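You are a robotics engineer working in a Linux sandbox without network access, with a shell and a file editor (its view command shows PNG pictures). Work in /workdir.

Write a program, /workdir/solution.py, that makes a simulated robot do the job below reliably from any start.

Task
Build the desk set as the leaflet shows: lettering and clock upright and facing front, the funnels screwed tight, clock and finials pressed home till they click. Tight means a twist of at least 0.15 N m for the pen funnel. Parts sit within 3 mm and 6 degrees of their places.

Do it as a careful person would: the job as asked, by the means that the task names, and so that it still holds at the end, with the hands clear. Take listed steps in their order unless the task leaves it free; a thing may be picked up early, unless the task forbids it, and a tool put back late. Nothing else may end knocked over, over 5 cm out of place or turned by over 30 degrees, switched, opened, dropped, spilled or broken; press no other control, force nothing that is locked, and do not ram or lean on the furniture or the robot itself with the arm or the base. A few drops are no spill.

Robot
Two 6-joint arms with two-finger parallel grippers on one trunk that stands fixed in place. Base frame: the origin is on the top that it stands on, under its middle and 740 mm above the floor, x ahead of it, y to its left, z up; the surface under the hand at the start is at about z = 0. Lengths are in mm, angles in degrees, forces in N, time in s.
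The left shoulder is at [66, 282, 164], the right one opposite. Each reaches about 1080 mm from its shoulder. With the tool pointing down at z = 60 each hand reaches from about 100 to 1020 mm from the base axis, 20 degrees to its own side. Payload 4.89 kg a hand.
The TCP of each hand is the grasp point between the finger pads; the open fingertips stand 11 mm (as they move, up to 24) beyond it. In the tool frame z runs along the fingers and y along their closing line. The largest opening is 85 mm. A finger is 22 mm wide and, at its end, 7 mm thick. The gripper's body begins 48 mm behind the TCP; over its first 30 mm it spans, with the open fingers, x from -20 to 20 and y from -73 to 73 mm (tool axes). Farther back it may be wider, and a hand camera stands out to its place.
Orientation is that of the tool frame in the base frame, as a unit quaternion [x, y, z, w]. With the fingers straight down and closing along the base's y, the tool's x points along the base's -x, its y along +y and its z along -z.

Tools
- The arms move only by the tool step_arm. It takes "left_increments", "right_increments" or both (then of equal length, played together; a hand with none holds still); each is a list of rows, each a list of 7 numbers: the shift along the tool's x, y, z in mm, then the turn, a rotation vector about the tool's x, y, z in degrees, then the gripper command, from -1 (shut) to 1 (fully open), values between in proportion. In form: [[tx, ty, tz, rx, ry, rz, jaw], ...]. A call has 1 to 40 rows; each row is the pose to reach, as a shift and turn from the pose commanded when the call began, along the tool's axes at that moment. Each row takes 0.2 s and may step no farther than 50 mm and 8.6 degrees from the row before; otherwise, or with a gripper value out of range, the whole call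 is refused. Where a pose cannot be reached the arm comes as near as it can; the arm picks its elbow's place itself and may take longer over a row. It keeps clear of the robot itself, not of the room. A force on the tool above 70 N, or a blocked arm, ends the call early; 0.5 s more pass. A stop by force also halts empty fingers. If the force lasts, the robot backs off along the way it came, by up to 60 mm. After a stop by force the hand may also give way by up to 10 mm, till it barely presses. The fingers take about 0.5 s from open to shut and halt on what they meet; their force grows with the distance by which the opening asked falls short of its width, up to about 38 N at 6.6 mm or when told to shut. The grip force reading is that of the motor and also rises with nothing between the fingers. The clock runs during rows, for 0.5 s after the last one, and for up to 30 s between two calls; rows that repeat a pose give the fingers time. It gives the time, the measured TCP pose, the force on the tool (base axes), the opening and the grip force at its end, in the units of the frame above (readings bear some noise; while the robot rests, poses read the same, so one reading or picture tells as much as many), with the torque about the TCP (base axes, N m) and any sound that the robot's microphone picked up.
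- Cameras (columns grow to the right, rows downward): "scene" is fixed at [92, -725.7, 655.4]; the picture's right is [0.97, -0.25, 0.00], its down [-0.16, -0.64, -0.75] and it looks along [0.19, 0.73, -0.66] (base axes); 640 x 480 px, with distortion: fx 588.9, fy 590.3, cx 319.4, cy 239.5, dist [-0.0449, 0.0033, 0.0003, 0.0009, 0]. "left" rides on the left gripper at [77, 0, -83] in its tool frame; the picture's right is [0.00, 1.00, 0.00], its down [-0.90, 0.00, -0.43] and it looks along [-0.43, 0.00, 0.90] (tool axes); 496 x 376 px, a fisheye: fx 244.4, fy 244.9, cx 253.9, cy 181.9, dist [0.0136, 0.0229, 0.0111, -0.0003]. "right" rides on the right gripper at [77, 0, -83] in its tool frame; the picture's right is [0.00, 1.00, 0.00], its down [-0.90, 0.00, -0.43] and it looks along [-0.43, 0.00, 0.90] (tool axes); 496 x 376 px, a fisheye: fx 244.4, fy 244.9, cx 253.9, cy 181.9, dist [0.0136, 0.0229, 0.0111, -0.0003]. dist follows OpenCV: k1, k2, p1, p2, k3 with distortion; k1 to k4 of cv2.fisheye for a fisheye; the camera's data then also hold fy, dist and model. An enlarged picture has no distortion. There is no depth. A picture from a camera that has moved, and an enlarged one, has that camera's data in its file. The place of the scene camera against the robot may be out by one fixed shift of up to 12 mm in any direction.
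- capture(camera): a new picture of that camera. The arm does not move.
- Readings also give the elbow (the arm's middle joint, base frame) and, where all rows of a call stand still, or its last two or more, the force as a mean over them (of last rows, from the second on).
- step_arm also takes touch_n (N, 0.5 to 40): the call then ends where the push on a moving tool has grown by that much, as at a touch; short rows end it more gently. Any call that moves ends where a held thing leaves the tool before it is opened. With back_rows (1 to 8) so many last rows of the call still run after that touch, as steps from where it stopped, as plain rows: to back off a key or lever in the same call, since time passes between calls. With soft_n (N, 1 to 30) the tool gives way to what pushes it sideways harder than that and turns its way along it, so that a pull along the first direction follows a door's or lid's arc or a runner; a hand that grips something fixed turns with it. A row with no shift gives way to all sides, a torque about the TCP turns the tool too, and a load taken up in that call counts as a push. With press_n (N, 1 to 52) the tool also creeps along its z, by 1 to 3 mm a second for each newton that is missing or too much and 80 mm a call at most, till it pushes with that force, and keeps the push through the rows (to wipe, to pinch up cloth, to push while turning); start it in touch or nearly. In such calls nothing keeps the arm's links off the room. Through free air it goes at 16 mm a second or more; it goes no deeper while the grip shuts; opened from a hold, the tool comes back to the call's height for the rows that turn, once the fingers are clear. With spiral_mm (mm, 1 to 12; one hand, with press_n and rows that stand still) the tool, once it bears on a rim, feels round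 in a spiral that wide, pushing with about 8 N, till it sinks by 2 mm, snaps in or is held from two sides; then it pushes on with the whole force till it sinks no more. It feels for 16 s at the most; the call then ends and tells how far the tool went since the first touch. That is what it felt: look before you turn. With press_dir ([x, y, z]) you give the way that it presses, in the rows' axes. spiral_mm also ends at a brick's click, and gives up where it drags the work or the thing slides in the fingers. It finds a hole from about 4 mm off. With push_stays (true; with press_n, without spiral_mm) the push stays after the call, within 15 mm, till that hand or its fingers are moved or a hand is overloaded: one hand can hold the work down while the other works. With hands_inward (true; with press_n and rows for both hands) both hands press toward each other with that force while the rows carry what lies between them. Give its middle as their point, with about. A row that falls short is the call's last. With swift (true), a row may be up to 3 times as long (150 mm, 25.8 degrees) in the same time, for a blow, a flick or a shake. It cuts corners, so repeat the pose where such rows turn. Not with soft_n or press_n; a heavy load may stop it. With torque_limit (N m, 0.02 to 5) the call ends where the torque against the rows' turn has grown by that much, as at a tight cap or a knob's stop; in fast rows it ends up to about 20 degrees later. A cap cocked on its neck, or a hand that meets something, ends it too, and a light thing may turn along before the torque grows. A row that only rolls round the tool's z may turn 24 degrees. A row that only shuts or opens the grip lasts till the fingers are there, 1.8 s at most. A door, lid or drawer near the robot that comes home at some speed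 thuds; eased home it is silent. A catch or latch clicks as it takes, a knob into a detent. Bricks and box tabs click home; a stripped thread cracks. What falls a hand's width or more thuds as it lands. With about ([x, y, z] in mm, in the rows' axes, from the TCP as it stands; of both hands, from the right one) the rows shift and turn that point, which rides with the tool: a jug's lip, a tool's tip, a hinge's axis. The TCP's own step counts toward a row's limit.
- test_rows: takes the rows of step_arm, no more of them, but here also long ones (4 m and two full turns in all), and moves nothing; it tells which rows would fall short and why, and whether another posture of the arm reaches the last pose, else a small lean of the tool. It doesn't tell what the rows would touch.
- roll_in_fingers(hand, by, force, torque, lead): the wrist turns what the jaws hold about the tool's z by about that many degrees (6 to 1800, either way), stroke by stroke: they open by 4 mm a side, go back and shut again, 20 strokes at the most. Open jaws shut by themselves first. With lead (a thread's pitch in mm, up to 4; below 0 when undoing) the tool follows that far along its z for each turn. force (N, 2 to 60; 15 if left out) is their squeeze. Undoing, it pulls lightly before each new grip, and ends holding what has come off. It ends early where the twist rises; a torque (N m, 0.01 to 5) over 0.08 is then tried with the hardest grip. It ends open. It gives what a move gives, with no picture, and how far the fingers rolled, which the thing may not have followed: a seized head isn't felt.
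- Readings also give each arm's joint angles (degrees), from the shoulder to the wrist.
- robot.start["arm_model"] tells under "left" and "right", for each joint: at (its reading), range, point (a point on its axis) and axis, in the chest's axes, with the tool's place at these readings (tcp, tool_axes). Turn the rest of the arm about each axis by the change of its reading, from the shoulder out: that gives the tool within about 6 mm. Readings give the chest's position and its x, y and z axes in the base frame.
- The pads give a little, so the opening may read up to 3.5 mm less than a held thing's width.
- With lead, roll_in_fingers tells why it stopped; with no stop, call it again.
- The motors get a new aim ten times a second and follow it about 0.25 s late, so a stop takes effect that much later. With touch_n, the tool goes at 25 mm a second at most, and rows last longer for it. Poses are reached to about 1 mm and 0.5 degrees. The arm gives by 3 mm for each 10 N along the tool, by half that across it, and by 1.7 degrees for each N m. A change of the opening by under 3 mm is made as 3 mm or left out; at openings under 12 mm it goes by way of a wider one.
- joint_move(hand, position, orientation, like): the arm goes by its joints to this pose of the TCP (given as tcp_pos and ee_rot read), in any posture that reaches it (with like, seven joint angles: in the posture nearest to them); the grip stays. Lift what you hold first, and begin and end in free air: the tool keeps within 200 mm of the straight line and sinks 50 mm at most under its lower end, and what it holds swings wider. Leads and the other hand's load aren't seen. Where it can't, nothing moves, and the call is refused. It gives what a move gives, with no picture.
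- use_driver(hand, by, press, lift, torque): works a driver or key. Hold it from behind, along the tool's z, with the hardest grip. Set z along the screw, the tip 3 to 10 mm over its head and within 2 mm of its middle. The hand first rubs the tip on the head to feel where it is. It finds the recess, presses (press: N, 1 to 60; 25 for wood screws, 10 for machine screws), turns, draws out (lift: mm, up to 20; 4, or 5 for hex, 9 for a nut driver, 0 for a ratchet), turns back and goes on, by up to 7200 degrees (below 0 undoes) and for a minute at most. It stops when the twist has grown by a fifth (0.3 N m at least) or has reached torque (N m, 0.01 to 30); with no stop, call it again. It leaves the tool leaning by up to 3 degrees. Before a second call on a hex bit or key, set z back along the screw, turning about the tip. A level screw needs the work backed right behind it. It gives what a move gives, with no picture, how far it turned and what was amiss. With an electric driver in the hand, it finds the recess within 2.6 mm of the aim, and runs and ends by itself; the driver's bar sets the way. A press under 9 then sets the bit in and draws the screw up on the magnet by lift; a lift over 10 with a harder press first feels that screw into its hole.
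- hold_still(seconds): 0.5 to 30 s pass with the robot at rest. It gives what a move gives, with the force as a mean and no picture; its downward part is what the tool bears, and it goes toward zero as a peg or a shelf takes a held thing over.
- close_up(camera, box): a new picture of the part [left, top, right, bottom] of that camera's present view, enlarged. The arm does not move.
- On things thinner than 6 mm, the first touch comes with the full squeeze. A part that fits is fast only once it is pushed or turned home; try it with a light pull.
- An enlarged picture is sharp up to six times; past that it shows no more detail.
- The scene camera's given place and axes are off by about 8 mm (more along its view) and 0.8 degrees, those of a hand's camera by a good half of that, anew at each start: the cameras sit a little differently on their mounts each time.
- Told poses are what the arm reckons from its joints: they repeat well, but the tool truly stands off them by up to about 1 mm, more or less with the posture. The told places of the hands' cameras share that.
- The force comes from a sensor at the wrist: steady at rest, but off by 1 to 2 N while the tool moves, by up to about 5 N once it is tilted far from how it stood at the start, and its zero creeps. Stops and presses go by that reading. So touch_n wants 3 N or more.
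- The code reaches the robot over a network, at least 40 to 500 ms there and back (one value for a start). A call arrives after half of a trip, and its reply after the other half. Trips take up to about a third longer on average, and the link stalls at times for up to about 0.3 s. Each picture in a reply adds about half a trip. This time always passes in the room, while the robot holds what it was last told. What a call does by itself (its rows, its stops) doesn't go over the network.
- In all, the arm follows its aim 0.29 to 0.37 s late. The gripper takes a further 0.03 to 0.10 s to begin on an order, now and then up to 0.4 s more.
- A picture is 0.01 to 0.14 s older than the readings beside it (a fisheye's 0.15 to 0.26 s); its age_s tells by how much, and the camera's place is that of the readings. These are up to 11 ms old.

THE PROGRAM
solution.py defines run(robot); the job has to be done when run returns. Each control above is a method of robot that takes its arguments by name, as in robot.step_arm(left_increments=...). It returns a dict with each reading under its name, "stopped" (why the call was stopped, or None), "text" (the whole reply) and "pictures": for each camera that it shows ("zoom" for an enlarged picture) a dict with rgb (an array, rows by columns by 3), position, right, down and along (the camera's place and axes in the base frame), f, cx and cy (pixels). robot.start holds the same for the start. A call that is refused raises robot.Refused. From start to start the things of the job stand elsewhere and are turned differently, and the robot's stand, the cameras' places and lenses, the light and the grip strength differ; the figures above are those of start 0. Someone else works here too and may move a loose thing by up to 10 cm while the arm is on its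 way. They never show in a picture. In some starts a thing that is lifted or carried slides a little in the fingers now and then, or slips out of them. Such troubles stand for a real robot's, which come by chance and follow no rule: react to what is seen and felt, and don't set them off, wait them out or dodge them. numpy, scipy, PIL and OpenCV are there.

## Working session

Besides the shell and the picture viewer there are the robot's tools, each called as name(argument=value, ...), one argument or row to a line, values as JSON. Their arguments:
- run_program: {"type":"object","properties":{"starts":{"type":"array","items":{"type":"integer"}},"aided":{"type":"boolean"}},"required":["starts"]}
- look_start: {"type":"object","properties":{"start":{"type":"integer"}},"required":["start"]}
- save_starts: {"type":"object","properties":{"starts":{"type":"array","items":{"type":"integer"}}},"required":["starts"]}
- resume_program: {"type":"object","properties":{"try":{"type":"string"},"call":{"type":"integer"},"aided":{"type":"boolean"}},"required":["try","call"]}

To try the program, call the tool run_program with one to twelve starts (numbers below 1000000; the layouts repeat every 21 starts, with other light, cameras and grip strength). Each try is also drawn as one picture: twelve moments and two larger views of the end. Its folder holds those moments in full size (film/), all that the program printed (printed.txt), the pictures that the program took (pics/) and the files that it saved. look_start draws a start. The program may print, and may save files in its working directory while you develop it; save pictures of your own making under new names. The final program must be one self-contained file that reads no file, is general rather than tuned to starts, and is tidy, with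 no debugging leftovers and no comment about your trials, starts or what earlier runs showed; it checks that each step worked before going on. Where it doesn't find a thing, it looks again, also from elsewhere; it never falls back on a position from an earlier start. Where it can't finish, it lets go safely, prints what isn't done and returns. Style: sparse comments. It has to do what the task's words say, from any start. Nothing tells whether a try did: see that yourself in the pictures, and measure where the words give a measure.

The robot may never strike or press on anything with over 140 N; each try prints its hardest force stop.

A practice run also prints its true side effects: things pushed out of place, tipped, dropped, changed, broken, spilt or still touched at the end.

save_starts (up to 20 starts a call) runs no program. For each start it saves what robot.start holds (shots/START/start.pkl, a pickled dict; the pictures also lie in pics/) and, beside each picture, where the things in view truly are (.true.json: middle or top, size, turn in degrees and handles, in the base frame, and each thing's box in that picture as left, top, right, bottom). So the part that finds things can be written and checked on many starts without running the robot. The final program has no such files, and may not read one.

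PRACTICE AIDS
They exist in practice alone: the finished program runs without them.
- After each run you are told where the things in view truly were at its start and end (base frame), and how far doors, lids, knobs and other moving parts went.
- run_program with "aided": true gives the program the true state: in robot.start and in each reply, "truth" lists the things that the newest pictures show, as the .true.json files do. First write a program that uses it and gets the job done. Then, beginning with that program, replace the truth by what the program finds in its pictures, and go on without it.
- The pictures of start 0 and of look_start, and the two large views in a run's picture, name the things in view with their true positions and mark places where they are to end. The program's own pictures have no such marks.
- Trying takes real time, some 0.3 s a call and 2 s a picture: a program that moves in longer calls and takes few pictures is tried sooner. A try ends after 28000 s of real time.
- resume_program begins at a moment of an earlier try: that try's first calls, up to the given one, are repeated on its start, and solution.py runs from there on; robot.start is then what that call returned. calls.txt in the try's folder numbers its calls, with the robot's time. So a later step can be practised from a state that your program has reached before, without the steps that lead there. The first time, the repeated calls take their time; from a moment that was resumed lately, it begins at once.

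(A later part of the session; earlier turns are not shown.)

```bash
cd /workdir && cat dev/p1_core.py dev/p2_arm.py dev/p3_view.py
```

```text
"""Builds the desk set in the leaflet's order with two arms, guided by the hand cameras."""
import itertools
import re
from collections import Counter

import cv2
import numpy as np
from scipy.optimize import least_squares
from scipy.spatial.transform import Rotation

X, Y, Z = np.eye(3)


class Trouble(Exception):
    """A step did not work; the caller may try it again."""


class Lost(Trouble):
    """A thing is not where it was seen."""


# ---------------------------------------------------------------- frames

def frame(p=(0, 0, 0), R=np.eye(3)):
    T = np.eye(4)
    T[:3, :3], T[:3, 3] = R, p
    return T


def shift(x=0.0, y=0.0, z=0.0):
    return frame((x, y, z))


def turn(axis, degrees):
    return frame(R=cv2.Rodrigues(np.asarray(axis, float) * np.radians(degrees))[0])


def inv(T):
    return frame(-T[:3, :3].T @ T[:3, 3], T[:3, :3].T)


def apply(T, points):
    return np.asarray(points, float) @ T[:3, :3].T + T[:3, 3]


def unit(v):
    return v / (np.linalg.norm(v, axis=-1, keepdims=True) + 1e-12)


def rotvec(R):
    return np.degrees(Rotation.from_matrix(R[:3, :3]).as_rotvec())


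def twist(v):
    """The frame with shift v[:3] and rotation vector v[3:] (degrees)."""
    return frame(v[:3], turn(v[3:], 1)[:3, :3])


def untwist(T):
    return np.r_[T[:3, 3], rotvec(T)]


def moved(T, v):
    return frame(T[:3, 3] + v, T[:3, :3])


def yaw_of(T):
    return np.degrees(np.arctan2(T[1, 0], T[0, 0]))


def angle_between(a, b):
    return np.degrees(np.arccos(np.clip(unit(a) @ unit(b), -1, 1)))


def wrap(degrees, period=360):
    return (degrees + period / 2) % period - period / 2


def heading(degrees):
    return np.array([np.cos(np.radians(degrees)), np.sin(np.radians(degrees)), 0])


def upright(p, yaw=0.0):
    return frame(p) @ turn(Z, yaw)


DOWN = turn(Y, 180)


def line(A, B, step=45.0, degrees=7.5):
    """Poses from A (left out) to B, no farther apart than the given steps."""
    v = untwist(inv(A) @ B)
    n = int(np.ceil(max(np.linalg.norm(v[:3]) / step, np.linalg.norm(v[3:]) / degrees, 1)))
    return [A @ twist(v * k / n) for k in range(1, n + 1)]


# ---------------------------------------------------------------- arm model

OPEN, EMPTY = 85.0, 0.8
JOINT_RANGE = np.array([[-165, 165], [-90, 107], [12, 161], [-61, 268], [12, 165], [-172, 172]], float)
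LENS = frame((76.7, 0, -82.9), np.c_[[0, 1, 0], [-0.9027, 0, -0.4302], [-0.4302, 0, 0.9027]])
LENS[:3, :3] = Rotation.from_matrix(LENS[:3, :3]).as_matrix()


def tip(width):
    """How far the fingertips stand beyond the TCP at this opening."""
    return np.sqrt(57.15 ** 2 - (width / 2 - 5.7) ** 2) - 32.7


def beads(a, b, radius, n):
    return np.c_[np.linspace(a, b, n), np.full(n, radius)]


def finger_beads(width):
    """Spheres that fill both fingers and their links, in the tool frame."""
    y, t = width / 2, tip(width)
    knuckle = np.array([0, y + 22.5 + 31 * (1 - width / OPEN) * (1 - 0.1 * width / OPEN) - 4, t - 95 + 6 * (1 - width / OPEN)])
    side = [beads((x, y + 3.6, t - 3.6), (x, y + 3.6, t - 35), 3.6, 8) for x in (-7.4, 0, 7.4)]
    side += [beads((x, y + 0.6, t - 0.6), (x, y + 4.4, t - 0.6), 0.6, 2) for x in (-10.5, 10.5)]
    side += [beads((0, y + 5.5, t - 12), (0, y + 6, t - 36), 5.5, 5)]
    for x in (-7, 7):
        side += [beads((x, y + 8, t - 45), (x, y + 25, t - 50), 7.5, 3),
                 beads((x, y + 25, t - 50), knuckle + (x, 0, 0), 7.5, 6),
                 beads((x * 1.8, y + 6, t - 47), (x * 1.8, 13, -77), 7, 6)]
    side = np.vstack(side)
    return np.vstack([side, side * [1, -1, 1, 1]])


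PALM = np.vstack([beads((0, 0, -66), (0, 0, -66), 20, 1), beads((0, -26, -84), (0, 26, -84), 22, 4),
                  beads((0, 0, -118), (0, 0, -150), 43, 3), beads((-41, 0, -90), (-41, 0, -108), 20, 2),
                  beads((82, -3, -96), (82, 3, -96), 22, 2), beads((45, 0, -118), (66, 0, -108), 13, 3)])


def link_beads():
    """Spheres round the arm as weights on its foot, elbow, wrist and four axes, with their radii."""
    foot, elbow, wrist, up, n, a, z = np.eye(7)
    w = wrist + 134 * n
    upper = [beads(foot - 160 * up, foot - 160 * up, 77, 1), beads(foot - 110 * up, foot + 10 * up, 62, 4),
             beads(foot + 50 * n, foot + 155 * n, 63, 4), beads(foot + 138 * n, elbow + 138 * n, 53, 12)]
    fore = [beads(elbow + 150 * n, elbow + 10 * n, 62, 4), beads(elbow + 7 * n, wrist + 7 * n, 44, 12)]
    hand = [beads(wrist - 10 * n, w, 45, 5), beads(w - 25 * a, w + 100 * a, 45, 5),
            beads(w + 100 * a - 25 * z, w + 100 * a + 90 * z, 44, 5)]
    return np.vstack(upper + fore + hand)


LINKS = link_beads()
UPPER, FORE, WRIST = slice(0, 21), slice(21, 37), slice(37, 52)


def dot(a, b):
    return np.sum(a * b, axis=-1, keepdims=True)


def level_axes(q1):
    return (np.concatenate(v, -1) for v in ([np.cos(q1), np.sin(q1), 0 * q1], [-np.sin(q1), np.cos(q1), 0 * q1]))


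class Arm:
    """Kinematics of one arm, for single poses or stacks; the left arm is the right one's mirror image."""

    def __init__(self, foot):
        self.foot = np.array([foot[0], -abs(foot[1]), 164.0])
        self.mirror = np.array([1, -np.sign(foot[1]), 1.0])

    def chain(self, q):
        q1, q2, q3, q4, q5, q6 = np.split(np.radians(q), 6, axis=-1)
        u, n = level_axes(q1)
        elbow = self.foot + 425 * (np.sin(q2) * u + np.cos(q2) * Z)
        wrist = elbow + 392 * (np.sin(q2 + q3) * u + np.cos(q2 + q3) * Z)
        pitch = q2 + q3 - q4
        a = np.cos(pitch) * u - np.sin(pitch) * Z
        z = -np.sin(q5) * (np.cos(pitch) * Z + np.sin(pitch) * u) + np.cos(q5) * n
        x = -a * np.cos(q6) - np.cross(z, a) * np.sin(q6)
        return np.stack([self.foot + 0 * n, elbow, wrist, Z + 0 * n, n, a, z, x], -2) * self.mirror

    def pose(self, q):
        _, _, wrist, _, n, a, z, x = np.moveaxis(self.chain(q), -2, 0)
        T = np.zeros(x.shape[:-1] + (4, 4))
        T[..., :3, :], T[..., 3, 3] = np.stack([x, np.cross(z, x), z, wrist + 134 * n + 100 * a + 242 * z], -1), 1
        return T

    def joints(self, T):
        """The elbow-up joint angles for tool poses; NaN where they are out of range."""
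        x, z = T[..., :3, 0] * self.mirror, T[..., :3, 2] * self.mirror
        w = T[..., :3, 3] * self.mirror - 242 * z - self.foot
        reach = np.maximum(np.hypot(w[..., :1], w[..., 1:2]), 135)
        q1 = np.arctan2(w[..., 1:2], w[..., :1]) - np.arcsin(134 / reach)
        u, n = level_axes(q1)
        a = unit(np.cross(z, n))
        r, h = dot(w - 100 * a, u), dot(w - 100 * a, Z)
        bend = np.clip((r * r + h * h - 425 ** 2 - 392 ** 2) / (2 * 425 * 392), -1, 1)
        q3 = np.arccos(bend)
        q2 = np.arctan2(r, h) - np.arctan2(392 * np.sin(q3), 425 + 392 * bend)
        q = np.degrees(np.concatenate([q1, q2, q3, q2 + q3 - np.arctan2(-dot(a, Z), dot(a, u)),
                                       np.arccos(np.clip(dot(z, n), -1, 1)),
                                       np.arctan2(-dot(x, np.cross(z, a)), -dot(x, a))], -1))
        q[..., 0], q[..., 3] = wrap(q[..., 0]), wrap(q[..., 3] - 103) + 103
        fine = np.all((q >= JOINT_RANGE[:, 0]) & (q <= JOINT_RANGE[:, 1]), axis=-1, keepdims=True) & (reach > 150)
        return np.where(fine, q, np.nan)

    def links(self, q):
        return with_radii(LINKS[:, :7] @ self.chain(q)[..., :7, :], LINKS[:, 7])


def with_radii(centres, radii):
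    return np.concatenate([centres, np.broadcast_to(radii[:, None], centres.shape[:-1] + (1,))], -1)


def carried(T, spheres):
    return with_radii(spheres[:, :3] @ np.swapaxes(T[..., :3, :3], -1, -2) + T[..., None, :3, 3], spheres[:, 3])


def gap_between(a, b):
    """The least distance between two sets of spheres, or between each pair of two stacks of sets."""
    p, q = a[..., :3], np.swapaxes(b[..., :3], -1, -2)
    d = np.sqrt(np.abs(dot(p, p) + np.sum(q * q, axis=-2, keepdims=True) - 2 * p @ q))
    return (d - a[..., 3:] - b[..., None, :, 3]).min((-1, -2))


def block(low, high, T=np.eye(4)):
    low, high = np.array(low, float), np.array(high, float)
    return T @ frame((low + high) / 2), (high - low) / 2


def rod(radius, low, high, x=0.0, y=0.0):
    return shift(x, y, (low + high) / 2), np.array([radius, (high - low) / 2])


def block_gap(blocks, spheres, far=60.0):
    """The least distance, up to far, from blocks and rods to a set of spheres or to each set of a stack."""
    flat = spheres.reshape(-1, 4)
    centres, least = np.ascontiguousarray(flat[:, :3].T), np.full(len(flat), far)
    low, high = (flat[:, :3] - flat[:, 3:]).min(0) - far, (flat[:, :3] + flat[:, 3:]).max(0) + far
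    for T, half in blocks:
        extent = np.abs(T[:3, :3]) @ half[[0, -2, -1]]
        if np.all((T[:3, 3] + extent > low) & (T[:3, 3] - extent < high)):
            d = np.abs(T[:3, :3].T @ (centres - T[:3, 3:]))
            d = (d if len(half) == 3 else np.array([np.hypot(d[0], d[1]), d[2]])) - half[:, None]
            distance = np.sqrt((np.maximum(d, 0) ** 2).sum(0)) + np.minimum(d.max(0), 0)
            least = np.minimum(least, distance - flat[:, 3])
    return least.reshape(spheres.shape[:-1]).min(-1)


TRUNK = [block((-50, -50, 0), (50, 50, 92)), block((-130, -28, 85), (68, 28, 114)),
         block((-26, -26, 0), (26, 26, 1100), shift(z=100) @ turn(Y, -15))]
TABLE = block((-2000, -2000, -500), (2000, 2000, 0))


class Hand:
    """One arm's controls and readings."""

    def __init__(self, robot, name):
        self.robot, self.name = robot, name
        self.arm = Arm(robot.start['arm_model'][name]['point'][0])
        self.optics = robot.start['pictures'][name]
        self.reply, self.sounds = robot.start, ''
        self.lens, self.calibrated, self.mounts, self.white = LENS.copy(), False, [], None
        self.asked, self.held, self.refused = OPEN, None, []

    def read(self, what):
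        return np.array(self.reply[f'{self.name}_{what}'], float)

    @property
    def T(self):
        return frame(self.read('tcp_pos'), Rotation.from_quat(self.read('ee_rot')).as_matrix())

    @property
    def width(self):
        return float(self.read('gripper_width'))

    @property
    def q(self):
        return np.delete(self.read('joint angles'), 2)

    def rows(self, poses, width):
        jaw, here = float(np.clip(width / 42.5 - 1, -1, 1)), inv(self.T)
        return {f'{self.name}_increments': [[*map(float, untwist(here @ P)), jaw] for P in poses]}

    def note(self, reply):
        self.reply = reply
        CLOCKS.append(reply['t'])  # dbg
        for k in set(reply) - set(self.robot.start) - {'stopped'}:  # dbg
            if not any(w in k for w in ('joints allow', 'mean force', 'stopped in row')): log('    reply', k, str(reply[k])[:150])  # dbg
        if any('out of reach' in k for k in reply): balk(self, reply)  # dbg
        self.sounds += ' '.join(str(v) for k, v in reply.items() if 'sound' in k or 'hear' in k)
        return reply['stopped'] or next((k for k in reply if 'out of reach' in k), None)

    def balks(self, reply, poses):
        """Whether the reply tells of a pose that the arm can't take; its posture is avoided from then on."""
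        words = next((v for k, v in reply.items() if 'out of reach' in k or 'fall short' in k), None)
        if words:
            q = self.arm.joints(poses[int(re.search(r'\d+', words)[0]) - 1])
            self.refused += [q] * bool(np.isfinite(q).all())
            log('    balks', self.name, q.round(1).tolist(), words[:90])  # dbg
        return bool(words)

    def reaches(self, *poses):
        poses = [P for A, B in zip([self.T, *poses], poses) for P in line(A, B, 15.0)]
        return not self.balks(self.robot.test_rows(**self.rows(poses, self.asked)), poses)

    def play(self, poses, width=None, **options):
        """Runs through the poses; returns why it stopped early, or None."""
        self.asked = self.asked if width is None else width
        poses = poses if options else poses + poses[-1:] * 2
        while poses:
            poses = [P for A, B in zip([self.T, *poses], poses) for P in line(A, B, 48.0, 7.6)]
            n, here = 1, inv(self.T)
            while n < min(40, len(poses)) and np.linalg.norm(rotvec(here @ poses[n])) < 95:
                n += 1
            why = self.note(self.robot.step_arm(**self.rows(poses[:n], self.asked), **options))
            if self.held and (self.width < EMPTY or 'left the tool' in (why or '')):
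                raise Trouble(f'the {self.held.thing.kind.name} slipped')
            if self.balks(self.reply, poses) or why:
                return why
            poses = poses[n:]
        return None

    def move(self, goal, width=None, step=44.0, **options):
        return self.play(line(self.T, goal, step), width, **options)

    def jaws(self, width):
        self.play([self.T], width)
        return self.width


# ---------------------------------------------------------------- pictures

PLAIN, GOLD, WOOD, RED, GREEN, DARK, PALE, SLATE = range(8)


def ramp(value, low, high):
    return np.clip((value - low) / (high - low), 0, 1)


def table_colour(views):
    """The colour of the bare table, which fills most of these views."""
    pixels = np.vstack([v.rgb[::6, ::6].reshape(-1, 3) for v in views]).astype(float) + 1
    light = pixels.sum(1)
    pixels = pixels[light > np.percentile(light, 45)]
    return np.median(pixels / pixels[:, 1:2], axis=0) * np.median(pixels[:, 1])


class View:
    """An enlarged, undistorted picture with the pose of the tool that took it."""

    def __init__(self, picture, hand):
        self.rgb, self.f = picture['rgb'], picture['f']
        self.centre = np.array([picture['cx'], picture['cy']])
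        axes = Rotation.from_matrix(np.c_[picture['right'], picture['down'], picture['along']]).as_matrix()
        told = frame(picture['position'], axes)
        hand.mounts.append(untwist(inv(hand.T @ LENS) @ told))
        self.tool = told @ inv(LENS @ twist(np.mean(hand.mounts[:18], axis=0)))
        self.hand, self.width = hand, hand.width
        self.masks = {}

    @property
    def camera(self):
        return self.tool @ self.hand.lens

    def project(self, points, camera=None):
        c = apply(inv(self.camera if camera is None else camera), points)
        return self.centre + self.f * c[..., :2] / np.maximum(c[..., 2:], 1.0)

    def rays(self, uv):
        d = (np.asarray(uv, float) - self.centre) / self.f
        return unit(np.concatenate([d, np.ones(d.shape[:-1] + (1,))], -1) @ self.camera[:3, :3].T)

    def on_level(self, uv, z):
        d, o = self.rays(uv), self.camera[:3, 3]
        return o + d * (z - o[2]) / np.minimum(d[..., 2:], -1e-3)

    def scale(self, point):
        """Pixels to the millimetre at this point."""
        return self.f / max(apply(inv(self.camera), point)[2], 20)

    def shows(self, point, margin=0):
        uv = self.project(point)
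        return np.all((uv > margin) & (uv < np.array(self.rgb.shape[1::-1]) - margin))

    @property
    def balanced(self):
        if 'rgb' not in self.masks:
            self.masks['rgb'] = cv2.GaussianBlur(self.rgb / self.hand.white, (0, 0), 0.8).astype(np.float32)
        return self.masks['rgb']

    def mask(self, colour):
        """How much each pixel looks like this colour, from 0 to 255."""
        if colour not in self.masks:
            r, g, b = np.moveaxis(self.balanced + 0.05, 2, 0)
            warm, yellow, light = np.log(r / g), np.log(g / b), np.maximum(r, g) - 0.05
            gold = ramp(yellow - 1.3 * np.maximum(np.abs(warm - 0.07) - 0.07, 0), 0.07, 0.22)
            soft = {GOLD: gold,
                    WOOD: ramp(warm, 0.06, 0.17) * ramp(yellow, 0.01, 0.08) * (1 - gold),
                    RED: ramp(warm - yellow, 0.3, 0.65),
                    GREEN: ramp(-warm, 0.08, 0.24) * ramp(yellow, -0.02, 0.06),
                    DARK: ramp(-np.log(light + 0.02), 0.95, 1.35) * ramp(np.abs(warm), 0.3, 0.15),
                    PALE: ramp(np.minimum(g, b), 0.55, 0.95) * ramp(yellow, 0.3, 0.15),
                    SLATE: ramp(-yellow, 0.025, 0.065) * ramp(light, 0.95, 0.75) * ramp(np.abs(warm), 0.2, 0.12)}
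            self.masks.update({k: np.uint8(255 * m) for k, m in soft.items()})
        return self.masks[colour]

    @property
    def fingers(self):
        if 'fingers' not in self.masks:
            self.masks['fingers'] = cover = np.zeros(self.rgb.shape[:2], np.uint8)
            spheres = carried(self.tool, finger_beads(self.width))
            for uv, bead in zip(self.project(spheres[:, :3]), spheres):
                cv2.circle(cover, np.int32(uv).tolist(), int((bead[3] + 1.2) * self.scale(bead[:3])), 1, -1)
        return self.masks['fingers']


def snap(hand, points=None, box=None):
    """Takes a close-up that holds all the points, or the given box of the hand camera's picture."""
    optics = hand.optics
    rows, columns = optics['rgb'].shape[:2]
    if box is None:
        c = apply(inv(hand.T @ hand.lens), points)
        angle = np.arctan2(np.hypot(c[:, 0], c[:, 1]), c[:, 2])
        angle = angle * (1 + sum(k * angle ** (2 * i + 2) for i, k in enumerate(optics['dist'])))
        uv = [optics['cx'], optics['cy']] + optics['f'] * angle[:, None] * unit(c[:, :2])
        half = min(max(np.ptp(uv, axis=0).max() / 2, 36), rows / 2 - 1)
        middle = np.clip((uv.min(0) + uv.max(0)) / 2, half, [columns - 1 - half, rows - 1 - half])
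        box = np.r_[middle - half, middle + half]
    picture = hand.robot.close_up(camera=hand.name, box=[int(v) for v in box])['pictures']['zoom']
    return View(picture, hand)
```

```bash
cd /workdir && cat dev/p4_kinds.py dev/p5_space.py
```

```text
# ---------------------------------------------------------------- the things
# A part's origin is the middle of its foot, z is up and -y is its front. The clock's z points out of its dial.

class Piece:
    """A convex part of a thing, or with a face a flat patch. Higher layers are drawn later; marks tell twin poses apart."""

    def __init__(self, colour, points, layer=0, face=None, trust=1.0, against=None, mark=False):
        self.colour, self.points, self.layer, self.face = colour, np.array(points, float), layer, face
        self.middle, self.trust, self.against, self.mark = self.points.mean(0), trust, against, mark


def lathe(*profile, sides=40):
    rim = np.array([heading(a) for a in np.arange(sides) * 360 / sides])
    return np.vstack([r * rim + z * Z for r, z in profile])


def ball(radius, z):
    return lathe(*[(radius * np.cos(a), z + radius * np.sin(a)) for a in np.linspace(-1.5, 1.5, 17)], sides=28)


def cuboid(low, high):
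    return np.unique(np.array(list(itertools.product(*zip(low, high))), float), axis=0)


def plate(x, y, z, half_x, half_y):
    return cuboid((x - half_x, y - half_y, z), (x + half_x, y + half_y, z))


class Grip:
    """The tool's pose in a part's frame: the fingers close across the point, and their tips stand beyond it."""

    def __init__(self, point, width, beyond, roll, tilt=0, aside=0.0, cost=0.0):
        self.tool = frame(point) @ turn(Z, roll) @ turn(Y, tilt) @ DOWN @ shift(aside, 0, beyond - tip(width))
        self.point, self.width, self.cost = np.array(point, float), width, cost


def corner_grip(z, width, roll, tilt, cost=0.0):
    """A slanting grip whose pads reach down the part's axis to this height with a corner."""
    return Grip(z * Z, width, 0, roll, tilt, 11 * np.sign(tilt), cost)


def placed(T, grips):
    for grip in grips:
        grip.tool, grip.point = T @ grip.tool, apply(T, grip.point)
    return grips


def upended(height, grips):
    return placed(shift(z=height) @ turn(Y, 180), grips)


def slantwise(width, heights, depths, rolls=(0, 180, 10, 190, -10, 170), cost=0.0):
    """Grips that suit a part both lying and standing: the pads' corners reach so deep past its axis when it lies."""
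    return [Grip(z * Z - np.sign(tilt) * depth * heading(roll), width, 0, roll, tilt, -11 * np.sign(tilt),
                 cost + abs(z - heights[0]) / 3 + 2 * (depths[0] - depth) + abs(wrap(roll, 90)))
            for z in heights for depth in depths for roll in rolls for tilt in (35, 45, 55, -35, -45)]


def crosswise(width, heights, depths, rolls=(0, 180, 10, 190, -10, 170)):
    """Grips that carry a lying part as it lies."""
    return [Grip((0, 0, z), width, beyond, roll, side * tilt,
                 cost=abs(z - heights[0]) / 2 + 2 * (depths[0] - beyond) + abs(wrap(roll, 90)) / 2 + abs(tilt - 90) / 4)
            for z in heights for beyond in depths for roll in rolls for side in (1, -1) for tilt in (90, 70, 110, 130)]


def leaning(z, width, tilts):
    """Grips on a standing round part that has no room straight above it."""
    return [corner_grip(z, width, roll, tilt, abs(tilt) / 5) for roll in range(0, 360, 20) for tilt in tilts]


def endwise(middle, length, depths):
    """Grips on both ends of a lying part."""
    return placed(shift(z=middle) @ turn(Y, 90),
                  [corner_grip(-depth, length, roll, tilt, 15 - depth + abs(tilt) / 5)
                   for depth in depths for roll in (90, 270) for tilt in (0, 20, -20, 35, -35, 50, -50)])


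class Kind:
    """What a thing looks like, the room it takes, how it may rest, and how it is held to fit it or to turn it."""

    def __init__(self, name, colours, pieces, blocks=None, ups=(Z,), twins=(), grips=(), turning=(), fixture=False):
        self.name, self.colours, self.pieces, self.fixture = name, colours, pieces, fixture
        self.points = np.vstack([p.points for p in pieces])
        self.low, self.high = self.points.min(0), self.points.max(0)
        self.middle, self.radius = (self.low + self.high) / 2, np.linalg.norm(self.high - self.low) / 2
        self.blocks = blocks or [block(self.low, self.high)]
        self.round = len(self.blocks[0][1]) == 2
        self.rests = [self.resting(unit(np.array(up, float))) for up in ups]
        self.twins = [frame(self.middle) @ R @ frame(-self.middle) for R in (np.eye(4), *twins)]
        self.grips, self.turning = list(grips), list(turning)
        grid = [np.linspace(a + 2, b - 2, int((b - a) / 14) + 2) for a, b in zip(self.low, self.high)]
        self.beads = np.array([(*p, 2.0) for p in itertools.product(*grid)])

    def resting(self, up):
        """The pose on the level z = 0 with this direction of the part upward and its middle over the origin."""
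        R = turn(unit(np.cross(up, Z)) if abs(up[2]) < 0.999 else Y, angle_between(up, Z))
        return moved(R, np.r_[-apply(R, self.middle)[:2], -apply(R, self.points)[:, 2].min()])


class Thing:
    def __init__(self, kind, T, sunk=-50.0, seat=None):
        self.kind, self.T, self.sunk, self.seat = kind, T, sunk, seat
        self.holder, self.settled, self.oriented, self.fitted = None, False, False, False

    @property
    def pieces(self):
        return [piece for piece in self.kind.pieces if self.oriented or not piece.mark]

    @property
    def middle(self):
        return apply(self.T, self.kind.middle)

    @property
    def pivot(self):
        """The point about which the part may lean: between the pads, or in the hole that it stands in."""
        if self.holder:
            return self.holder.held.point
        depth = self.sunk - self.T[2, 3]
        return Z * depth / 2 if depth > 0 else self.kind.middle

    def pose_in(self, view):
        return view.tool @ self.holder.held.pose if self.holder is view.hand else self.T

    def middle_in(self, view):
        return apply(self.pose_in(view), self.kind.middle)

    def blocks(self):
        return [(self.T @ T, half) for T, half in self.kind.blocks]


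def socket(x, y, half_x, half_y):
    return [Piece(GOLD, plate(x, y, TOP, half_x + 1.15, half_y + 1.15), 1, Z),
            Piece(PLAIN, plate(x, y, TOP, half_x, half_y), 2, Z, against=GOLD)]


def slab(half_x, half_y, top):
    return [Piece(SLATE, cuboid((-half_x, -half_y, 0), (half_x, half_y, top)), trust=0.5),
            Piece(SLATE, plate(0, 0, top, half_x, half_y), 1, Z)]


TOP, STUD_TOP = 22.0, 39.0
CASE_AT, PILLARS_AT, STUDS_AT = (0, 26), [(-46, -34), (46, -34)], [(-88, 18), (88, 18)]
RACK_TOP, BOARD_TOP = 36.0, 12.0
ANY_ROLL, SQUARE = range(0, 360, 15), range(0, 360, 90)
HALF_TURNS = [turn(axis, 180) for axis in (X, Y, Z)]

FRAMES = socket(*CASE_AT, 29.4, 12.4) + socket(*PILLARS_AT[0], 8.17, 8.17) + socket(*PILLARS_AT[1], 8.17, 8.17)
SOCKETS = Kind('sockets', (GOLD, None), FRAMES)
BASE = Kind('base', (GREEN, None),
            [Piece(GREEN, cuboid((-120, -58, 0), (120, 58, TOP)), trust=0.3), *FRAMES,
             *[Piece(PLAIN, lathe((3, TOP), (3, 37.8), (1.8, STUD_TOP)) + (*at, 0), 3, against=GREEN) for at in STUDS_AT]],
            [block((-120, -58, 0), (120, 58, TOP)), *[rod(3, TOP, STUD_TOP, *at) for at in STUDS_AT]], fixture=True)
RACK = Kind('rack', (SLATE, None), slab(55, 100, RACK_TOP), fixture=True)
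BOARD = Kind('board', (SLATE, None), slab(55, 100, BOARD_TOP),
             [block((-55, -100, 0), (55, 100, BOARD_TOP)),
              *[rod(2.5, 0, top, x, y) for x in (-28, 28) for y, top in ((-70, 17), (0, 20), (70, 22))]], fixture=True)
NEXT_DOOR = Kind("neighbour's work", (SLATE, None), slab(105, 50, 37),
                 [block((-120, -58, 0), (120, 70, 38)), block((-110, -38, 0), (110, 70, 120)), block((-130, 55, 0), (200, 600, 170)),
                  block((-25, -45, 0), (310, 600, 12), shift(150) @ turn(Y, -60)), block((230, -45, 0), (400, 600, 200))],
                 fixture=True)
LEAFLET = Kind('leaflet', (GREEN, None),
               [Piece(GREEN, apply(shift(y=-96.5) @ turn(X, 60), cuboid((58.5, 15.3, 0), (196.7, 81.9, 0))))],
               [block((-213, 0, -12), (213, 310, 3), shift(y=-96.5) @ turn(X, 60)),
                block((-213, -35, 0), (213, 100, 105)), block((-213, 20, 0), (213, 100, 205))], fixture=True)

RECESS = shift(0, -11, 60) @ turn(X, 90)
CASE = Kind('clock case', (WOOD, None),
            [Piece(WOOD, cuboid((-28, -11, 0), (28, 11, 88))),
             Piece(WOOD, apply(RECESS, lathe((19.6, 0))), 1, -Y, mark=True)],
            ups=(-Y, Z, X), twins=HALF_TURNS,
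            grips=[Grip((0, 0, 66), 56, 6, roll) for roll in (90, 270)],
            turning=slantwise(56, (56,), (9.8,), (90, 270)) + upended(88, slantwise(56, (56,), (9.8,), (90, 270)))
            + crosswise(56, (44, 28, 60), (7,), (90, 270)) + slantwise(22, (56,), (21,), (0, 180)))
CLOCK = Kind('clock', (GOLD, PALE),
             [Piece(DARK, lathe((17.5, 0), (18.5, 1), (18.5, 7.5)), trust=0.3),
              Piece(GOLD, lathe((22.5, 7.5), (22.5, 14.8), (21, 17))),
              Piece(PALE, lathe((19, 17)), 1, Z, against=GOLD),
              Piece(RED, [(0, 9.9, 17), (-3, 17.1, 17), (3, 17.1, 17)], 2, Z, trust=2, mark=True)],
             [rod(22.5, 0, 17)],
             grips=[corner_grip(8.8, 45, 90 + roll, tilt, abs(tilt - 50) / 5 + abs(roll) / 4)
                    for roll in (0, 22, -22, 45, -45, 58, -58) for tilt in (35, 42, 50, 57, 63)],
             turning=[Grip((0, 0, 12), 45, 8, roll) for roll in ANY_ROLL] + leaning(2, 45, (20, -20, 35)))
PILLAR = Kind('pillar', (GOLD, None),
              [Piece(GOLD, cuboid((-6.9, -6.9, 0), (6.9, 6.9, 52))),
               Piece(GOLD, plate(4.95, 0, 52, 1.95, 1.38), 1, Z, mark=True),
               Piece(GOLD, cuboid((6.9, -1.38, 17), (6.9, 1.38, 52)), 1, X, trust=0.5, mark=True),
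               Piece(GOLD, lathe((2.8, 52), (2.8, 56.2), (1.55, 58)), 2)],
              [block((-7, -7, 0), (7, 7, 52)), rod(2.8, 52, 58)],
              ups=(Z, X), twins=[turn(Z, a) for a in (90, 180, 270)],
              grips=[Grip((0, 0, 42), 14, 10, roll, cost=2 * (roll % 180 > 0)) for roll in SQUARE],
              turning=slantwise(14, (36,), (6,), SQUARE) + crosswise(14, (27, 14, 40), (5,), SQUARE))
SIGN = Kind('sign', (DARK, None),
            [Piece(PLAIN, cuboid((-42.5, -1, 0), (42.5, 1, 34))),
             Piece(DARK, cuboid((-42.5, -1, 0), (42.5, -1, 34)), 1, -Y),
             Piece(PLAIN, plate(0, 0, 34, 42.5, 1), 2, Z)],
            ups=(-Y,), twins=[turn(Z, 180)],
            grips=[Grip((0, 0, 29), 2, 6, roll) for roll in (0, 180)])
FINIAL = Kind('finial', (GOLD, None),
              [Piece(GOLD, lathe((8, 0), (8, 8.85), (3.6, 11.3))), Piece(GOLD, ball(7.45, 17.4))],
              [rod(8, 0, 25)], ups=(Z, (1, 0, -0.05)),
              grips=[Grip((0, 0, 6), 16, 4, roll) for roll in ANY_ROLL],
              turning=slantwise(16, (16.5, 19), (6.6, 5)) + crosswise(16, (11, 3, 20), (5.5, 2.5))
              + endwise(12.4, 25, (6, 3)) + leaning(1, 16, (20, -20, 35)))
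ROSETTE = Kind('rosette', (GOLD, None),
               [Piece(GOLD, lathe((16, 0), (16, 6), (10, 8), (3.5, 9))), Piece(GOLD, lathe((3.46, 9)), 1, Z, trust=0.5)],
               [rod(16, 0, 9)], ups=(Z, (0.67, 0, 0.74)),
               grips=[Grip((0, 0, 4), 32, 3, roll) for roll in ANY_ROLL],
               turning=leaning(0.7, 32, (15, -15, 30, -30, 42, -42)))
FUNNEL = Kind('funnel', (DARK, GOLD),
              [Piece(DARK, lathe((9.1, 0), (11.6, 55.2))), Piece(GOLD, lathe((12.25, 55.2), (12.25, 60))),
               Piece(DARK, lathe((10.55, 60)), 1, Z, against=GOLD)],
              [rod(12, 0, 60)], ups=(Z, (1, 0, 0.045), (1, 0, 0.3), (1, 0, -0.2)),
              grips=[Grip((0, 0, 50), 24, 12, roll) for roll in ANY_ROLL],
              turning=slantwise(22, (44, 54, 32), (9, 5.5)) + crosswise(22, (36, 48, 22, 12), (7, 3.5))
              + endwise(30, 60, (7.5, 3)) + leaning(37, 24, (20, -20, 35)))
PEN = Kind('pen', (RED, None),
           [Piece(GOLD, lathe((0.6, 0), (4.4, 14))), Piece(RED, lathe((4.4, 14), (5.2, 30), (5.2, 68))),
            Piece(GOLD, lathe((5.7, 68), (5.7, 72.5))), Piece(RED, lathe((5.2, 72.5), (2.7, 148), (1.2, 150)))],
           [rod(5.7, 0, 150)], ups=((1, 0, 0.0),),
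           grips=[Grip((0, 0, 112), 8, 12, roll) for roll in ANY_ROLL] + slantwise(10, (96,), (4.2,), (0, 180), 20),
           turning=crosswise(11, (70, 45, 95), (4,)))


# ---------------------------------------------------------------- keeping clear

PARKS = [np.array([a, -38, 100, 62, 90, 0], float) for a in (-20, 20, 60, 95, -60)]
BODY_GAP, FOREARM_GAP, TRUNK_GAP, ARM_GAP = 25.0, 32.0, 13.0, 28.0
LEVERS = np.array([9, 9, 7, 5, 4.5, 1.8])
TRAVEL_GAP = 15.0
UNSEEN = [block((-300, -900, 0), (430, 900, 160)), block((430, -900, 0), (900, 900, 270))]


def arm_beads(hand, q, width=OPEN):
    gripper = np.vstack([PALM, finger_beads(width)[::6]])
    return np.concatenate([hand.arm.links(q), carried(hand.arm.pose(q), gripper)], -2)


class Space:
    """Judges stacks of poses of one hand against the room, the trunk and both arms."""

    def __init__(self, hand, blocks, others, daring):
        self.arm, self.refused, self.blocks, self.others, self.daring = hand.arm, hand.refused, blocks, others, daring

    def gaps(self, q, T, width, load):
        links, palm, near = self.arm.links(q), carried(T, PALM), finger_beads(width)
        near = carried(T, near if load is None else np.vstack([near, load]))
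        room = np.minimum(block_gap(self.blocks, near) - 0.4,
                          block_gap(self.blocks, np.concatenate([palm, links[:, 15:]], 1)) - 6)
        gripper = np.concatenate([palm, near[:, near[0, :, 3] > 5][:, ::2]], 1)
        moving = np.concatenate([gripper, links[:, 6:]], 1)
        own = [block_gap(TRUNK, moving) - TRUNK_GAP,
               gap_between(np.concatenate([gripper, links[:, WRIST]], 1), links[:, UPPER]) - BODY_GAP,
               gap_between(np.concatenate([gripper, links[:, -3:]], 1), links[:, FORE]) - FOREARM_GAP,
               np.max([gap_between(moving, other) for other in self.others], 0) - ARM_GAP]
        shunned = [np.linalg.norm((q - posture) * LEVERS, axis=1) - 20 for posture in self.refused]
        return room, np.min([np.min(own, 0) + self.daring, *shunned], 0)

    def slack(self, poses, width, load=None):
        """The spare distance at each pose; below zero a pose is not to be used."""
        T = np.reshape(poses, (-1, 4, 4))
        q = self.arm.joints(T)
        least = np.full(len(T), -99.0)
        reached = np.flatnonzero(~np.isnan(q[:, 0]))
        for k in range(0, len(reached), 200):
            some = reached[k:k + 200]
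            least[some] = np.minimum(*self.gaps(q[some], T[some], width, load))
        return least.reshape(np.shape(poses)[:-2])

    def swing(self, qa, qb, step):
        return np.linspace(qa, qb, int(np.linalg.norm((qb - qa) * LEVERS) / step) + 2)

    def route(self, start, goal, width, load=None):
        """A clear way from start to goal as a list of poses, or None. It rises first if it leads far."""
        ends = np.array([start, goal])
        q_ends = self.arm.joints(ends)
        if np.isnan(q_ends).any():
            return None
        room_ends, own_ends = self.gaps(q_ends, ends, width, load)

        def clear(q):
            if np.isnan(q).any():
                return False
            away = np.linalg.norm((q[:, None] - q_ends) * LEVERS, axis=2)
            room, own = self.gaps(q, self.arm.pose(q), width, load)
            wanted = np.minimum(np.minimum(room_ends, 3) - 1 + 0.06 * away, TRAVEL_GAP).min(1)
            return np.all(room >= wanted) and np.all(own >= np.minimum(own_ends - 2 + 0.03 * away, 0).min(1))

        def joined(qa, qb):
            return clear(self.swing(qa, qb, 25))

        def raised(T, height):
            q = self.arm.joints(np.array([T] + line(T, moved(T, Z * max(0, height - T[2, 3])), 20)))
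            return list(q[::2]) + [q[-1]] if clear(q) else None

        span = np.linalg.norm((q_ends[0] - q_ends[1]) * LEVERS)
        stops = None
        heights = (0, 150, 210, 270, 340) if span < 330 else (210, 270, 150, 340, 0) if load is None else (110, 160, 210, 270, 340, 0)
        for height in heights:
            out, back = raised(start, height), raised(goal, height)
            if out and back and joined(out[-1], back[-1]):
                stops = out + back[::-1]
                break
        if stops is None:
            out, back = (next(filter(None, (raised(T, h) for h in (270, 210, 150))), [q]) for T, q in zip(ends, q_ends))
            middle = search(out[-1], back[-1], joined)
            if middle is None:
                return None
            stops = out + middle + back[::-1]
        fine = np.concatenate([self.arm.pose(self.swing(a, b, 8)) for a, b in zip(stops, stops[1:])])
        way = [start]
        for here, ahead in zip(fine, fine[1:]):
            if len(line(way[-1], ahead, 46)) > 1:
                way.append(here)
        return way[1:] + [goal]


def search(qa, qb, joined):
    """Stops between two postures, found by growing a tree from each; None if the trees don't meet."""
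    draw = np.random.default_rng(0)
    trees = [[qa]], [[qb]]

    def nearest(tree, q):
        return min(tree, key=lambda branch: np.linalg.norm((branch[-1] - q) * LEVERS))

    for k in range(500):
        aim = qa + (qb - qa) * draw.random() + draw.normal(0, [25, 22, 25, 30, 18, 50]) + [0, -5, -12, -15, 0, 0]
        aim = np.clip(aim, JOINT_RANGE[:, 0] + 3, JOINT_RANGE[:, 1] - 3)
        branch = nearest(trees[k % 2], aim)
        q = branch[-1] + (aim - branch[-1]) * min(1, draw.uniform(60, 400) / np.linalg.norm((aim - branch[-1]) * LEVERS))
        if not joined(branch[-1], q):
            continue
        trees[k % 2].append(branch + [q])
        other = nearest(trees[1 - k % 2], q)
        if joined(q, other[-1]):
            path = (branch + [q] + other[::-1])[::1 - 2 * (k % 2)]
            stops = [path.pop(0)]
            while path:
                skip = next(i for i in range(len(path) - 1, -1, -1) if i == 0 or joined(stops[-1], path[i]))
                stops, path = stops + [path[skip]], path[skip + 1:]
            return stops
    return None


class Cell:
    """Both hands and what is known to stand round them."""

    def __init__(self, robot):
        self.robot = robot
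        self.hands = [Hand(robot, 'left'), Hand(robot, 'right')]
        self.base, self.things, self.fixed = None, [], UNSEEN
        self.tried, self.mirages, self.daring = [], [], 0

    def other(self, hand):
        return self.hands[hand is self.hands[0]]

    def loose(self, kind):
        return [thing for thing in self.things if thing.kind is kind and not thing.fitted]

    def space(self, hand, without=(), as_it_is=False):
        """Unless it is taken as it is, the idle arm may be in whichever parking pose suits."""
        skip = list(without) + [h.held.thing for h in self.hands if h.held]
        blocks = [TABLE] + self.fixed + [b for t in self.things if t not in skip for b in t.blocks()]
        idle = self.other(hand)
        others = [arm_beads(idle, idle.q, idle.width)] if as_it_is else [arm_beads(idle, q) for q in PARKS[::2] + PARKS[3:4]]
        return Space(hand, blocks, others, self.daring)

    def drive(self, hand, goal, width=None):
        """Takes the hand to the goal while the other one stays; False if no way is found."""
        load = hand.held.beads() if hand.held else None
        span = hand.held.width if hand.held else hand.asked if width is None else width
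        way = self.space(hand, as_it_is=True).route(hand.T, goal, span, load)
        if way is None:
            return False
        why = hand.play(way, width)
        if why:
            raise Trouble(f'the {hand.name} hand was stopped on its way: {why}')
        return True

    def travel(self, hand, goal, width=None, then=()):
        """Takes the hand to the goal, first parking the other arm clear of it and of the poses that follow."""
        idle = self.other(hand)
        postures = hand.arm.joints(np.array([goal, *then]))
        if np.isnan(postures).any():
            raise Trouble('a pose is out of reach')
        mine = arm_beads(hand, postures).reshape(-1, 4)

        def room(q):
            return min(gap_between(mine, arm_beads(idle, q)), 70)

        if idle.T[2, 3] > 400 and room(idle.q) >= min(50, max(map(room, PARKS)) - 3) and self.drive(hand, goal, width):
            return
        for again in (False, True):
            for q in sorted(PARKS, key=room, reverse=True)[:3]:
                if room(q) > ARM_GAP - 3 and self.drive(idle, idle.arm.pose(q)) and self.drive(hand, goal, width):
                    return
            if not again:
                any(self.drive(hand, hand.arm.pose(q)) for q in PARKS[:2])
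        raise Trouble(f'no clear way for the {hand.name} hand')
```

```bash
cd /workdir && cat dev/p6_plan.py dev/why.py
```

```text
# ---------------------------------------------------------------- choosing hands and grips

class Place:
    """Where a part belongs on the base, on which earlier parts it rests, and how deep it goes in along its way."""

    def __init__(self, kind, pose, depth, hosts=(), way=-Z, sunk=TOP):
        self.kind, self.pose, self.depth, self.hosts, self.way, self.sunk = kind, pose, depth, hosts, way, sunk
        self.standoff = depth + (STANDOFF if way[2] else 8)
        self.thing = None

    def goal(self, base):
        """The part's pose as its hosts stand now."""
        if len(self.hosts) == 2:
            a, b = (apply(host.thing.T, (5, 0, 52)) for host in self.hosts)
            return upright((a + b) / 2 - self.depth * Z, np.degrees(np.arctan2(*(b - a)[1::-1])))
        if self.hosts:
            host = self.hosts[0]
            mouth = apply(inv(host.pose), self.pose[:3, 3] - self.depth * self.way)
            if self.kind.round and self.way[2]:
                return moved(base.T @ self.pose, apply(host.thing.T, mouth) - apply(base.T @ host.pose, mouth))
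            return host.thing.T @ inv(host.pose) @ self.pose
        return base.T @ self.pose


def places():
    """The leaflet's steps, in their order."""
    case = Place(CASE, shift(*CASE_AT, TOP - 10), 10)
    clock = Place(CLOCK, case.pose @ shift(0, -3.5, 60) @ turn(X, 90), 7.5, [case], Y)
    pillars = [Place(PILLAR, upright((*at, TOP - 12), 180 * (at[0] > 0)), 12) for at in PILLARS_AT]
    sign = Place(SIGN, shift(0, PILLARS_AT[0][1], TOP + 4), 36, pillars)
    finials = [Place(FINIAL, pillar.pose @ shift(z=52), 6, [pillar]) for pillar in pillars]
    rosettes = [Place(ROSETTE, shift(*at, TOP), STUD_TOP - TOP) for at in STUDS_AT]
    funnels = [Place(FUNNEL, shift(*at, TOP + 9), STUD_TOP - TOP - 9) for at in STUDS_AT]
    pens = [Place(PEN, funnel.pose @ shift(z=15), 45, [funnel], sunk=TOP + 69) for funnel in funnels]
    return [case, clock, *pillars, sign, *finials, *rosettes, *funnels, *pens]


class Load:
    def __init__(self, thing, pose, width, point):
        self.thing, self.pose, self.width, self.point, self.unsure = thing, pose, width, point, False

    def grip(self):
        grip = Grip(self.point, self.width, 0, 0)
        grip.tool = inv(self.pose)
        return grip

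    def beads(self):
        return carried(self.pose, self.thing.kind.beads)


class Move:
    """One carry: to the part's place (spun about its own axis), or else to a resting pose on the table."""

    def __init__(self, hand, grip, spare, spin=np.eye(4), rest=None):
        self.hand, self.grip, self.spare, self.spin, self.rest = hand, grip, spare, spin, rest


SPARES, RELEASE, STANDOFF, APPROACH, RETREAT = (16, 9), 9, 30, 55, 25


def shifted(poses, offsets):
    """Each pose with each of the offsets added to its position."""
    poses = np.repeat(poses[:, None], len(offsets), 1)
    poses[..., :3, 3] += offsets
    return poses


def effort(space, tools, width, spare, out, back=RETREAT, loose=False):
    """How awkward it is to take or leave a part at each tool pose; infinite where it can't be done.

    The part goes in or out by the shift out. A loose one may also come back the way the hand went.
    """
    cost = np.full(len(tools), np.inf)
    some = np.flatnonzero(space.slack(tools, width + spare) > 0)
    if len(some):
        backs = space.slack(tools[some, None] @ np.array([shift(z=-d) for d in (10, back / 2, back)]), min(width + spare, OPEN))
        lifts = space.slack(shifted(tools[some], np.outer((0, 0.5, 1), out)), width)
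        q = space.arm.joints(tools[some])
        limit = np.minimum(q - JOINT_RANGE[:, 0], JOINT_RANGE[:, 1] - q).min(1)
        strain = np.maximum(0, 14 - backs[:, -1]) + np.maximum(0, 20 - limit) / 2
        cost[some] = np.where(backs.min(1) > 0, strain + np.where(lifts.min(1) > 0, 0, 8 if loose else np.inf), np.inf)
    return cost


def way_out(thing):
    """The lift that frees a part from where it stands."""
    if thing.sunk > thing.T[2, 3]:
        return thing.T[:3, 2] * (thing.sunk - thing.T[2, 3] + STANDOFF)
    return Z * (STANDOFF + 10)


def takes(space, thing, grips):
    """The grips by which a hand can take the thing, as (cost, grip, spare opening)."""
    best = {}
    for width, (k, spare) in itertools.product({g.width for g in grips}, enumerate(SPARES)):
        some = [g for g in grips if g.width == width and g not in best and (thing.T @ g.tool)[2, 2] < -0.3]
        if some:
            costs = effort(space, thing.T @ np.array([g.tool for g in some]), width, spare, way_out(thing), APPROACH, not thing.seat)
            best.update({g: (cost + g.cost + 6 * k, g, spare) for cost, g in zip(costs, some) if cost < np.inf})
    return list(best.values())


def fittings(space, place, base, grips):
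    """For each grip with which a hand can fit the part: the costs and the spins about the part's axis."""
    goal, out = place.goal(base), -base.T[:3, :3] @ place.way * place.standoff
    spins = np.array([turn(Z, a) for a in ANY_ROLL] if place.kind.round and place.way[2] else [np.eye(4)])
    found, alike = {}, {}
    for grip in grips:
        roll = turn(Z, yaw_of(grip.tool @ turn(Z, 90))) if len(spins) > 1 else np.eye(4)
        key = np.round(inv(roll) @ grip.tool, 2).tobytes().replace(np.float64(-0.0).tobytes(), np.float64(0).tobytes())
        if key not in alike:
            alike[key] = effort(space, goal @ spins @ inv(roll) @ grip.tool, grip.width, min(RELEASE, 2 * grip.width), out)
        if alike[key].min() < np.inf:
            found[grip] = alike[key] + 2 * (place.kind is FUNNEL) * np.isinf(alike[key]).sum(), spins @ inv(roll)
    return found


def prop_poses():
    """Poses, in the case's frame, at which shut fingers touch its back, and how far from the clock's axis they do."""
    fingers, poses, misses = finger_beads(0), [], []
    leans = [(0, 0), *itertools.product(range(-90, 91, 30), (12, 25, 40, 55))]
    for (x, z), (side, tilt), roll in itertools.product(((0, 60), (0, 80), (13, 80), (-13, 80)), leans, range(0, 360, 45)):
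        T = shift(x, 0, z) @ turn(Z, side) @ turn(X, -tilt) @ DOWN @ turn(Z, roll) @ shift(z=3 - tip(0))
        behind = carried(T, fingers)
        behind = behind[(np.abs(behind[:, 0]) < 29 + behind[:, 3]) & (behind[:, 2] < 89 + behind[:, 3])]
        x, y, z, radius = behind[np.argmin(behind[:, 1] - behind[:, 3])]
        if abs(x) < 22:
            poses.append(moved(T, Y * (11 + radius - y)))
            misses.append(np.hypot(2 * x, z - 60))
    return np.array(poses), np.array(misses)


def props(cell, hand, case, tools):
    """For each of the hand's poses at the clock, the other hand's poses behind the case, as (cost, pose), best first."""
    helper = cell.other(hand)
    poses, misses = prop_poses()
    poses, back = case.T @ poses, case.T[:3, 1]
    slack = cell.space(helper, [case]).slack(shifted(poses, np.outer((0, 3), back)), 0).min(1)
    poses, slack, misses = poses[slack > 0], slack[slack > 0], misses[slack > 0]
    q = helper.arm.joints(poses)
    limit = np.minimum(q - JOINT_RANGE[:, 0], JOINT_RANGE[:, 1] - q).min(1)
    strain = np.maximum(0, 12 - slack) + np.maximum(0, 20 - limit) / 2 + 5 * (1 + poses[:, :3, 2] @ back) + misses / 5
    found, arms = [], arm_beads(helper, q, 0)
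    for tool in tools:
        gaps = gap_between(arms, arm_beads(hand, hand.arm.joints(tool), 45)) - ARM_GAP if len(poses) else slack
        costs = strain + np.maximum(0, 10 - gaps) + 8 * np.maximum(0, 1 - gaps)
        found.append([(costs[k], poses[k]) for k in np.argsort(costs) if gaps[k] > -7])
    return found


def free_spots(cell, thing):
    """Bare places on the table, the roomiest near the thing first."""
    spots = np.array([(x, y, 20.0, 0) for x in range(130, 520, 26) for y in range(-420, 421, 26)])
    blocks = TRUNK + [b for t in cell.things if t is not thing for b in t.blocks()] + [rod(110, 0, 200, *h.arm.foot[:2] * h.arm.mirror[:2]) for h in cell.hands]
    room = block_gap(blocks, spots[:, None], 90.0) - thing.kind.radius / 2
    order = np.argsort(0.12 * np.linalg.norm(spots[:, :2] - thing.middle[:2], axis=1) - room)
    chosen = []
    for spot in spots[order][room[order] > 22, :3] * [1, 1, 0]:
        if all(np.linalg.norm(spot - other) > 45 for other in chosen):
            chosen.append(spot)
    return chosen[:14]


def can_lay(rest, grip):
    tool = rest @ grip.tool
    return tool[2, 2] < -0.3 and block_gap([TABLE], carried(tool, PALM)) > 6.5 and \
        block_gap([TABLE], carried(tool, finger_beads(grip.width))) > 0.45


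def plan(cell, thing, place, prefer=None):
    """The next carry that brings the thing to its place or nearer to that, with its cost; None if there is none."""
    kind = thing.kind
    spaces = {hand: cell.space(hand, [thing]) for hand in cell.hands}
    present = [thing.holder.held.grip()] if thing.holder else []
    fits = {hand: fittings(space, place, cell.base, kind.grips + present) for hand, space in spaces.items()}

    for hand in cell.hands if kind is CLOCK else ():
        grips = list(fits[hand])
        backings = props(cell, hand, place.hosts[0].thing, [place.goal(cell.base) @ grip.tool for grip in grips])
        fits[hand] = {g: (fits[hand][g][0] + found[0][0], fits[hand][g][1]) for g, found in zip(grips, backings) if found}

    def swing(hand, A, B):
        return np.linalg.norm((hand.arm.joints(A) - hand.arm.joints(B)) * LEVERS, axis=-1) / 150

    def dislike(hand, grip):
        return 15 * cell.tried.count((hand, grip)) + 12 * (prefer not in (None, hand))

    def ways_to_hold(hand, part, grips):
        if part.holder:
            return [(0, grip, RELEASE) for grip in present if grip in grips and hand is part.holder]
        return takes(spaces[hand], part, [grip for grip in grips if grip not in present])

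    def direct(part):
        moves = []
        for hand in cell.hands:
            for cost, grip, spare in ways_to_hold(hand, part, list(fits[hand])):
                costs, spins = fits[hand][grip]
                costs = costs + np.nan_to_num(swing(hand, part.T @ grip.tool, place.goal(cell.base) @ spins @ grip.tool))
                cost += dislike(hand, grip) * (part is thing) + np.linalg.norm(part.middle - hand.arm.foot * hand.arm.mirror) / 200
                moves.append((cost + costs.min(), Move(hand, grip, spare, spins[costs.argmin()])))
        return min(moves, key=lambda m: m[0], default=(np.inf, None))

    def turnable(part):
        slanting = [g for g in kind.turning + kind.grips if can_lay(np.eye(4), g)]
        return min([cost for hand in cell.hands for cost, _, _ in takes(spaces[hand], part, slanting)], default=np.inf), None

    best = direct(thing)
    if best[0] < (np.inf if present else 45):
        return best
    holds = [(hand, *take) for hand in cell.hands for take in ways_to_hold(hand, thing, kind.turning + kind.grips + present)]
    holds.sort(key=lambda hold: hold[1] + dislike(hold[0], hold[2]))
    ready = [rest for rest in kind.rests if rest[2, 2] > 0.999] or kind.rests
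    lying = [rest for rest in kind.rests if abs(rest[2, 2]) < 0.1][:1]
    for rests, onward in (ready, direct), (lying, turnable):
        for spot in free_spots(cell, thing) if rests else ():
            poses = np.array([upright(spot, yaw) @ rests[0] for yaw in range(0, 360, 20)])
            ways = []
            for hand, cost, grip, spare in [hold for hold in holds if can_lay(rests[0], hold[2])][:6]:
                costs = effort(spaces[hand], poses @ grip.tool, grip.width, RELEASE, STANDOFF * Z)
                costs += cost + dislike(hand, grip) + np.nan_to_num(swing(hand, thing.T @ grip.tool, poses @ grip.tool))
                ways += [(c, k, Move(hand, grip, spare, rest=poses[k])) for k, c in enumerate(costs) if c < np.inf]
            after = {}
            for cost, k, move in sorted(ways, key=lambda w: w[0]):
                if k not in after and len(after) < (2 if kind.round and kind is not CLOCK and onward is direct else 9):
                    after[k] = onward(Thing(kind, poses[k]))[0]
                    best = min(best, (cost + after[k], move), key=lambda b: b[0])
            if best[0] < 35:
                break
        if best[1]:
            return best[0] + (50 if onward is direct else 100), best[1]
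    return best
from tplan2 import *
def why(c,h,T,w,skip):
    q=h.arm.joints(T)
    if np.isnan(q[0]):
        keep=S.JOINT_RANGE.copy(); S.JOINT_RANGE[:]=[[-999,999]]*6; q=h.arm.joints(T); S.JOINT_RANGE[:]=keep
        return 'range '+' '.join(f'q{i+1}={q[i]:.0f}' for i in range(6) if not keep[i,0]<=q[i]<=keep[i,1])
    L=h.arm.links(q); G={'fing':(carried(T,finger_beads(w)),.4),'palm':(carried(T,PALM),6),'link':(L[15:],6)}
    o=[(block_gap(b,s)-m,g+'/'+n) for n,b in [('table',[TABLE])]+[(t.kind.name[:6],t.blocks()) for t in c.things if t not in skip] for g,(s,m) in G.items()]
    grip=np.vstack([G['palm'][0],G['fing'][0][G['fing'][0][:,3]>5]])
    o+=[(block_gap(TRUNK,grip)-TRUNK_GAP,'grip/trunk'),(block_gap(TRUNK,L[6:])-TRUNK_GAP,'link/trunk'),(gap_between(np.vstack([grip,L[WRIST]]),L[UPPER])-BODY_GAP,'/upper'),(gap_between(grip,L[FORE])-BODY_GAP,'/fore')]
    o+=[(max(gap_between(np.vstack([grip,L[6:]]),x) for x in c.space(h).others)-ARM_GAP,'/otherarm')]
    return ' '.join(f'{n}{g:.1f}' for g,n in sorted(o)[:2] if g<0) or 'ok'
def whytake(c,t,grips,spare=9):
    print('==',t.kind.name,t.middle.round(1),'axis',t.T[:3,2].round(2))
    for g in grips:
        T=t.T@g.tool
        if T[2,2]<-.3: print('  tilt %.0f cam%s'%(angle_between(-T[:3,2],Z),'up' if T[2,0]>0 else 'dn'),*['| '+why(c,h,T,g.width+spare,[t]) for h in c.hands])
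```

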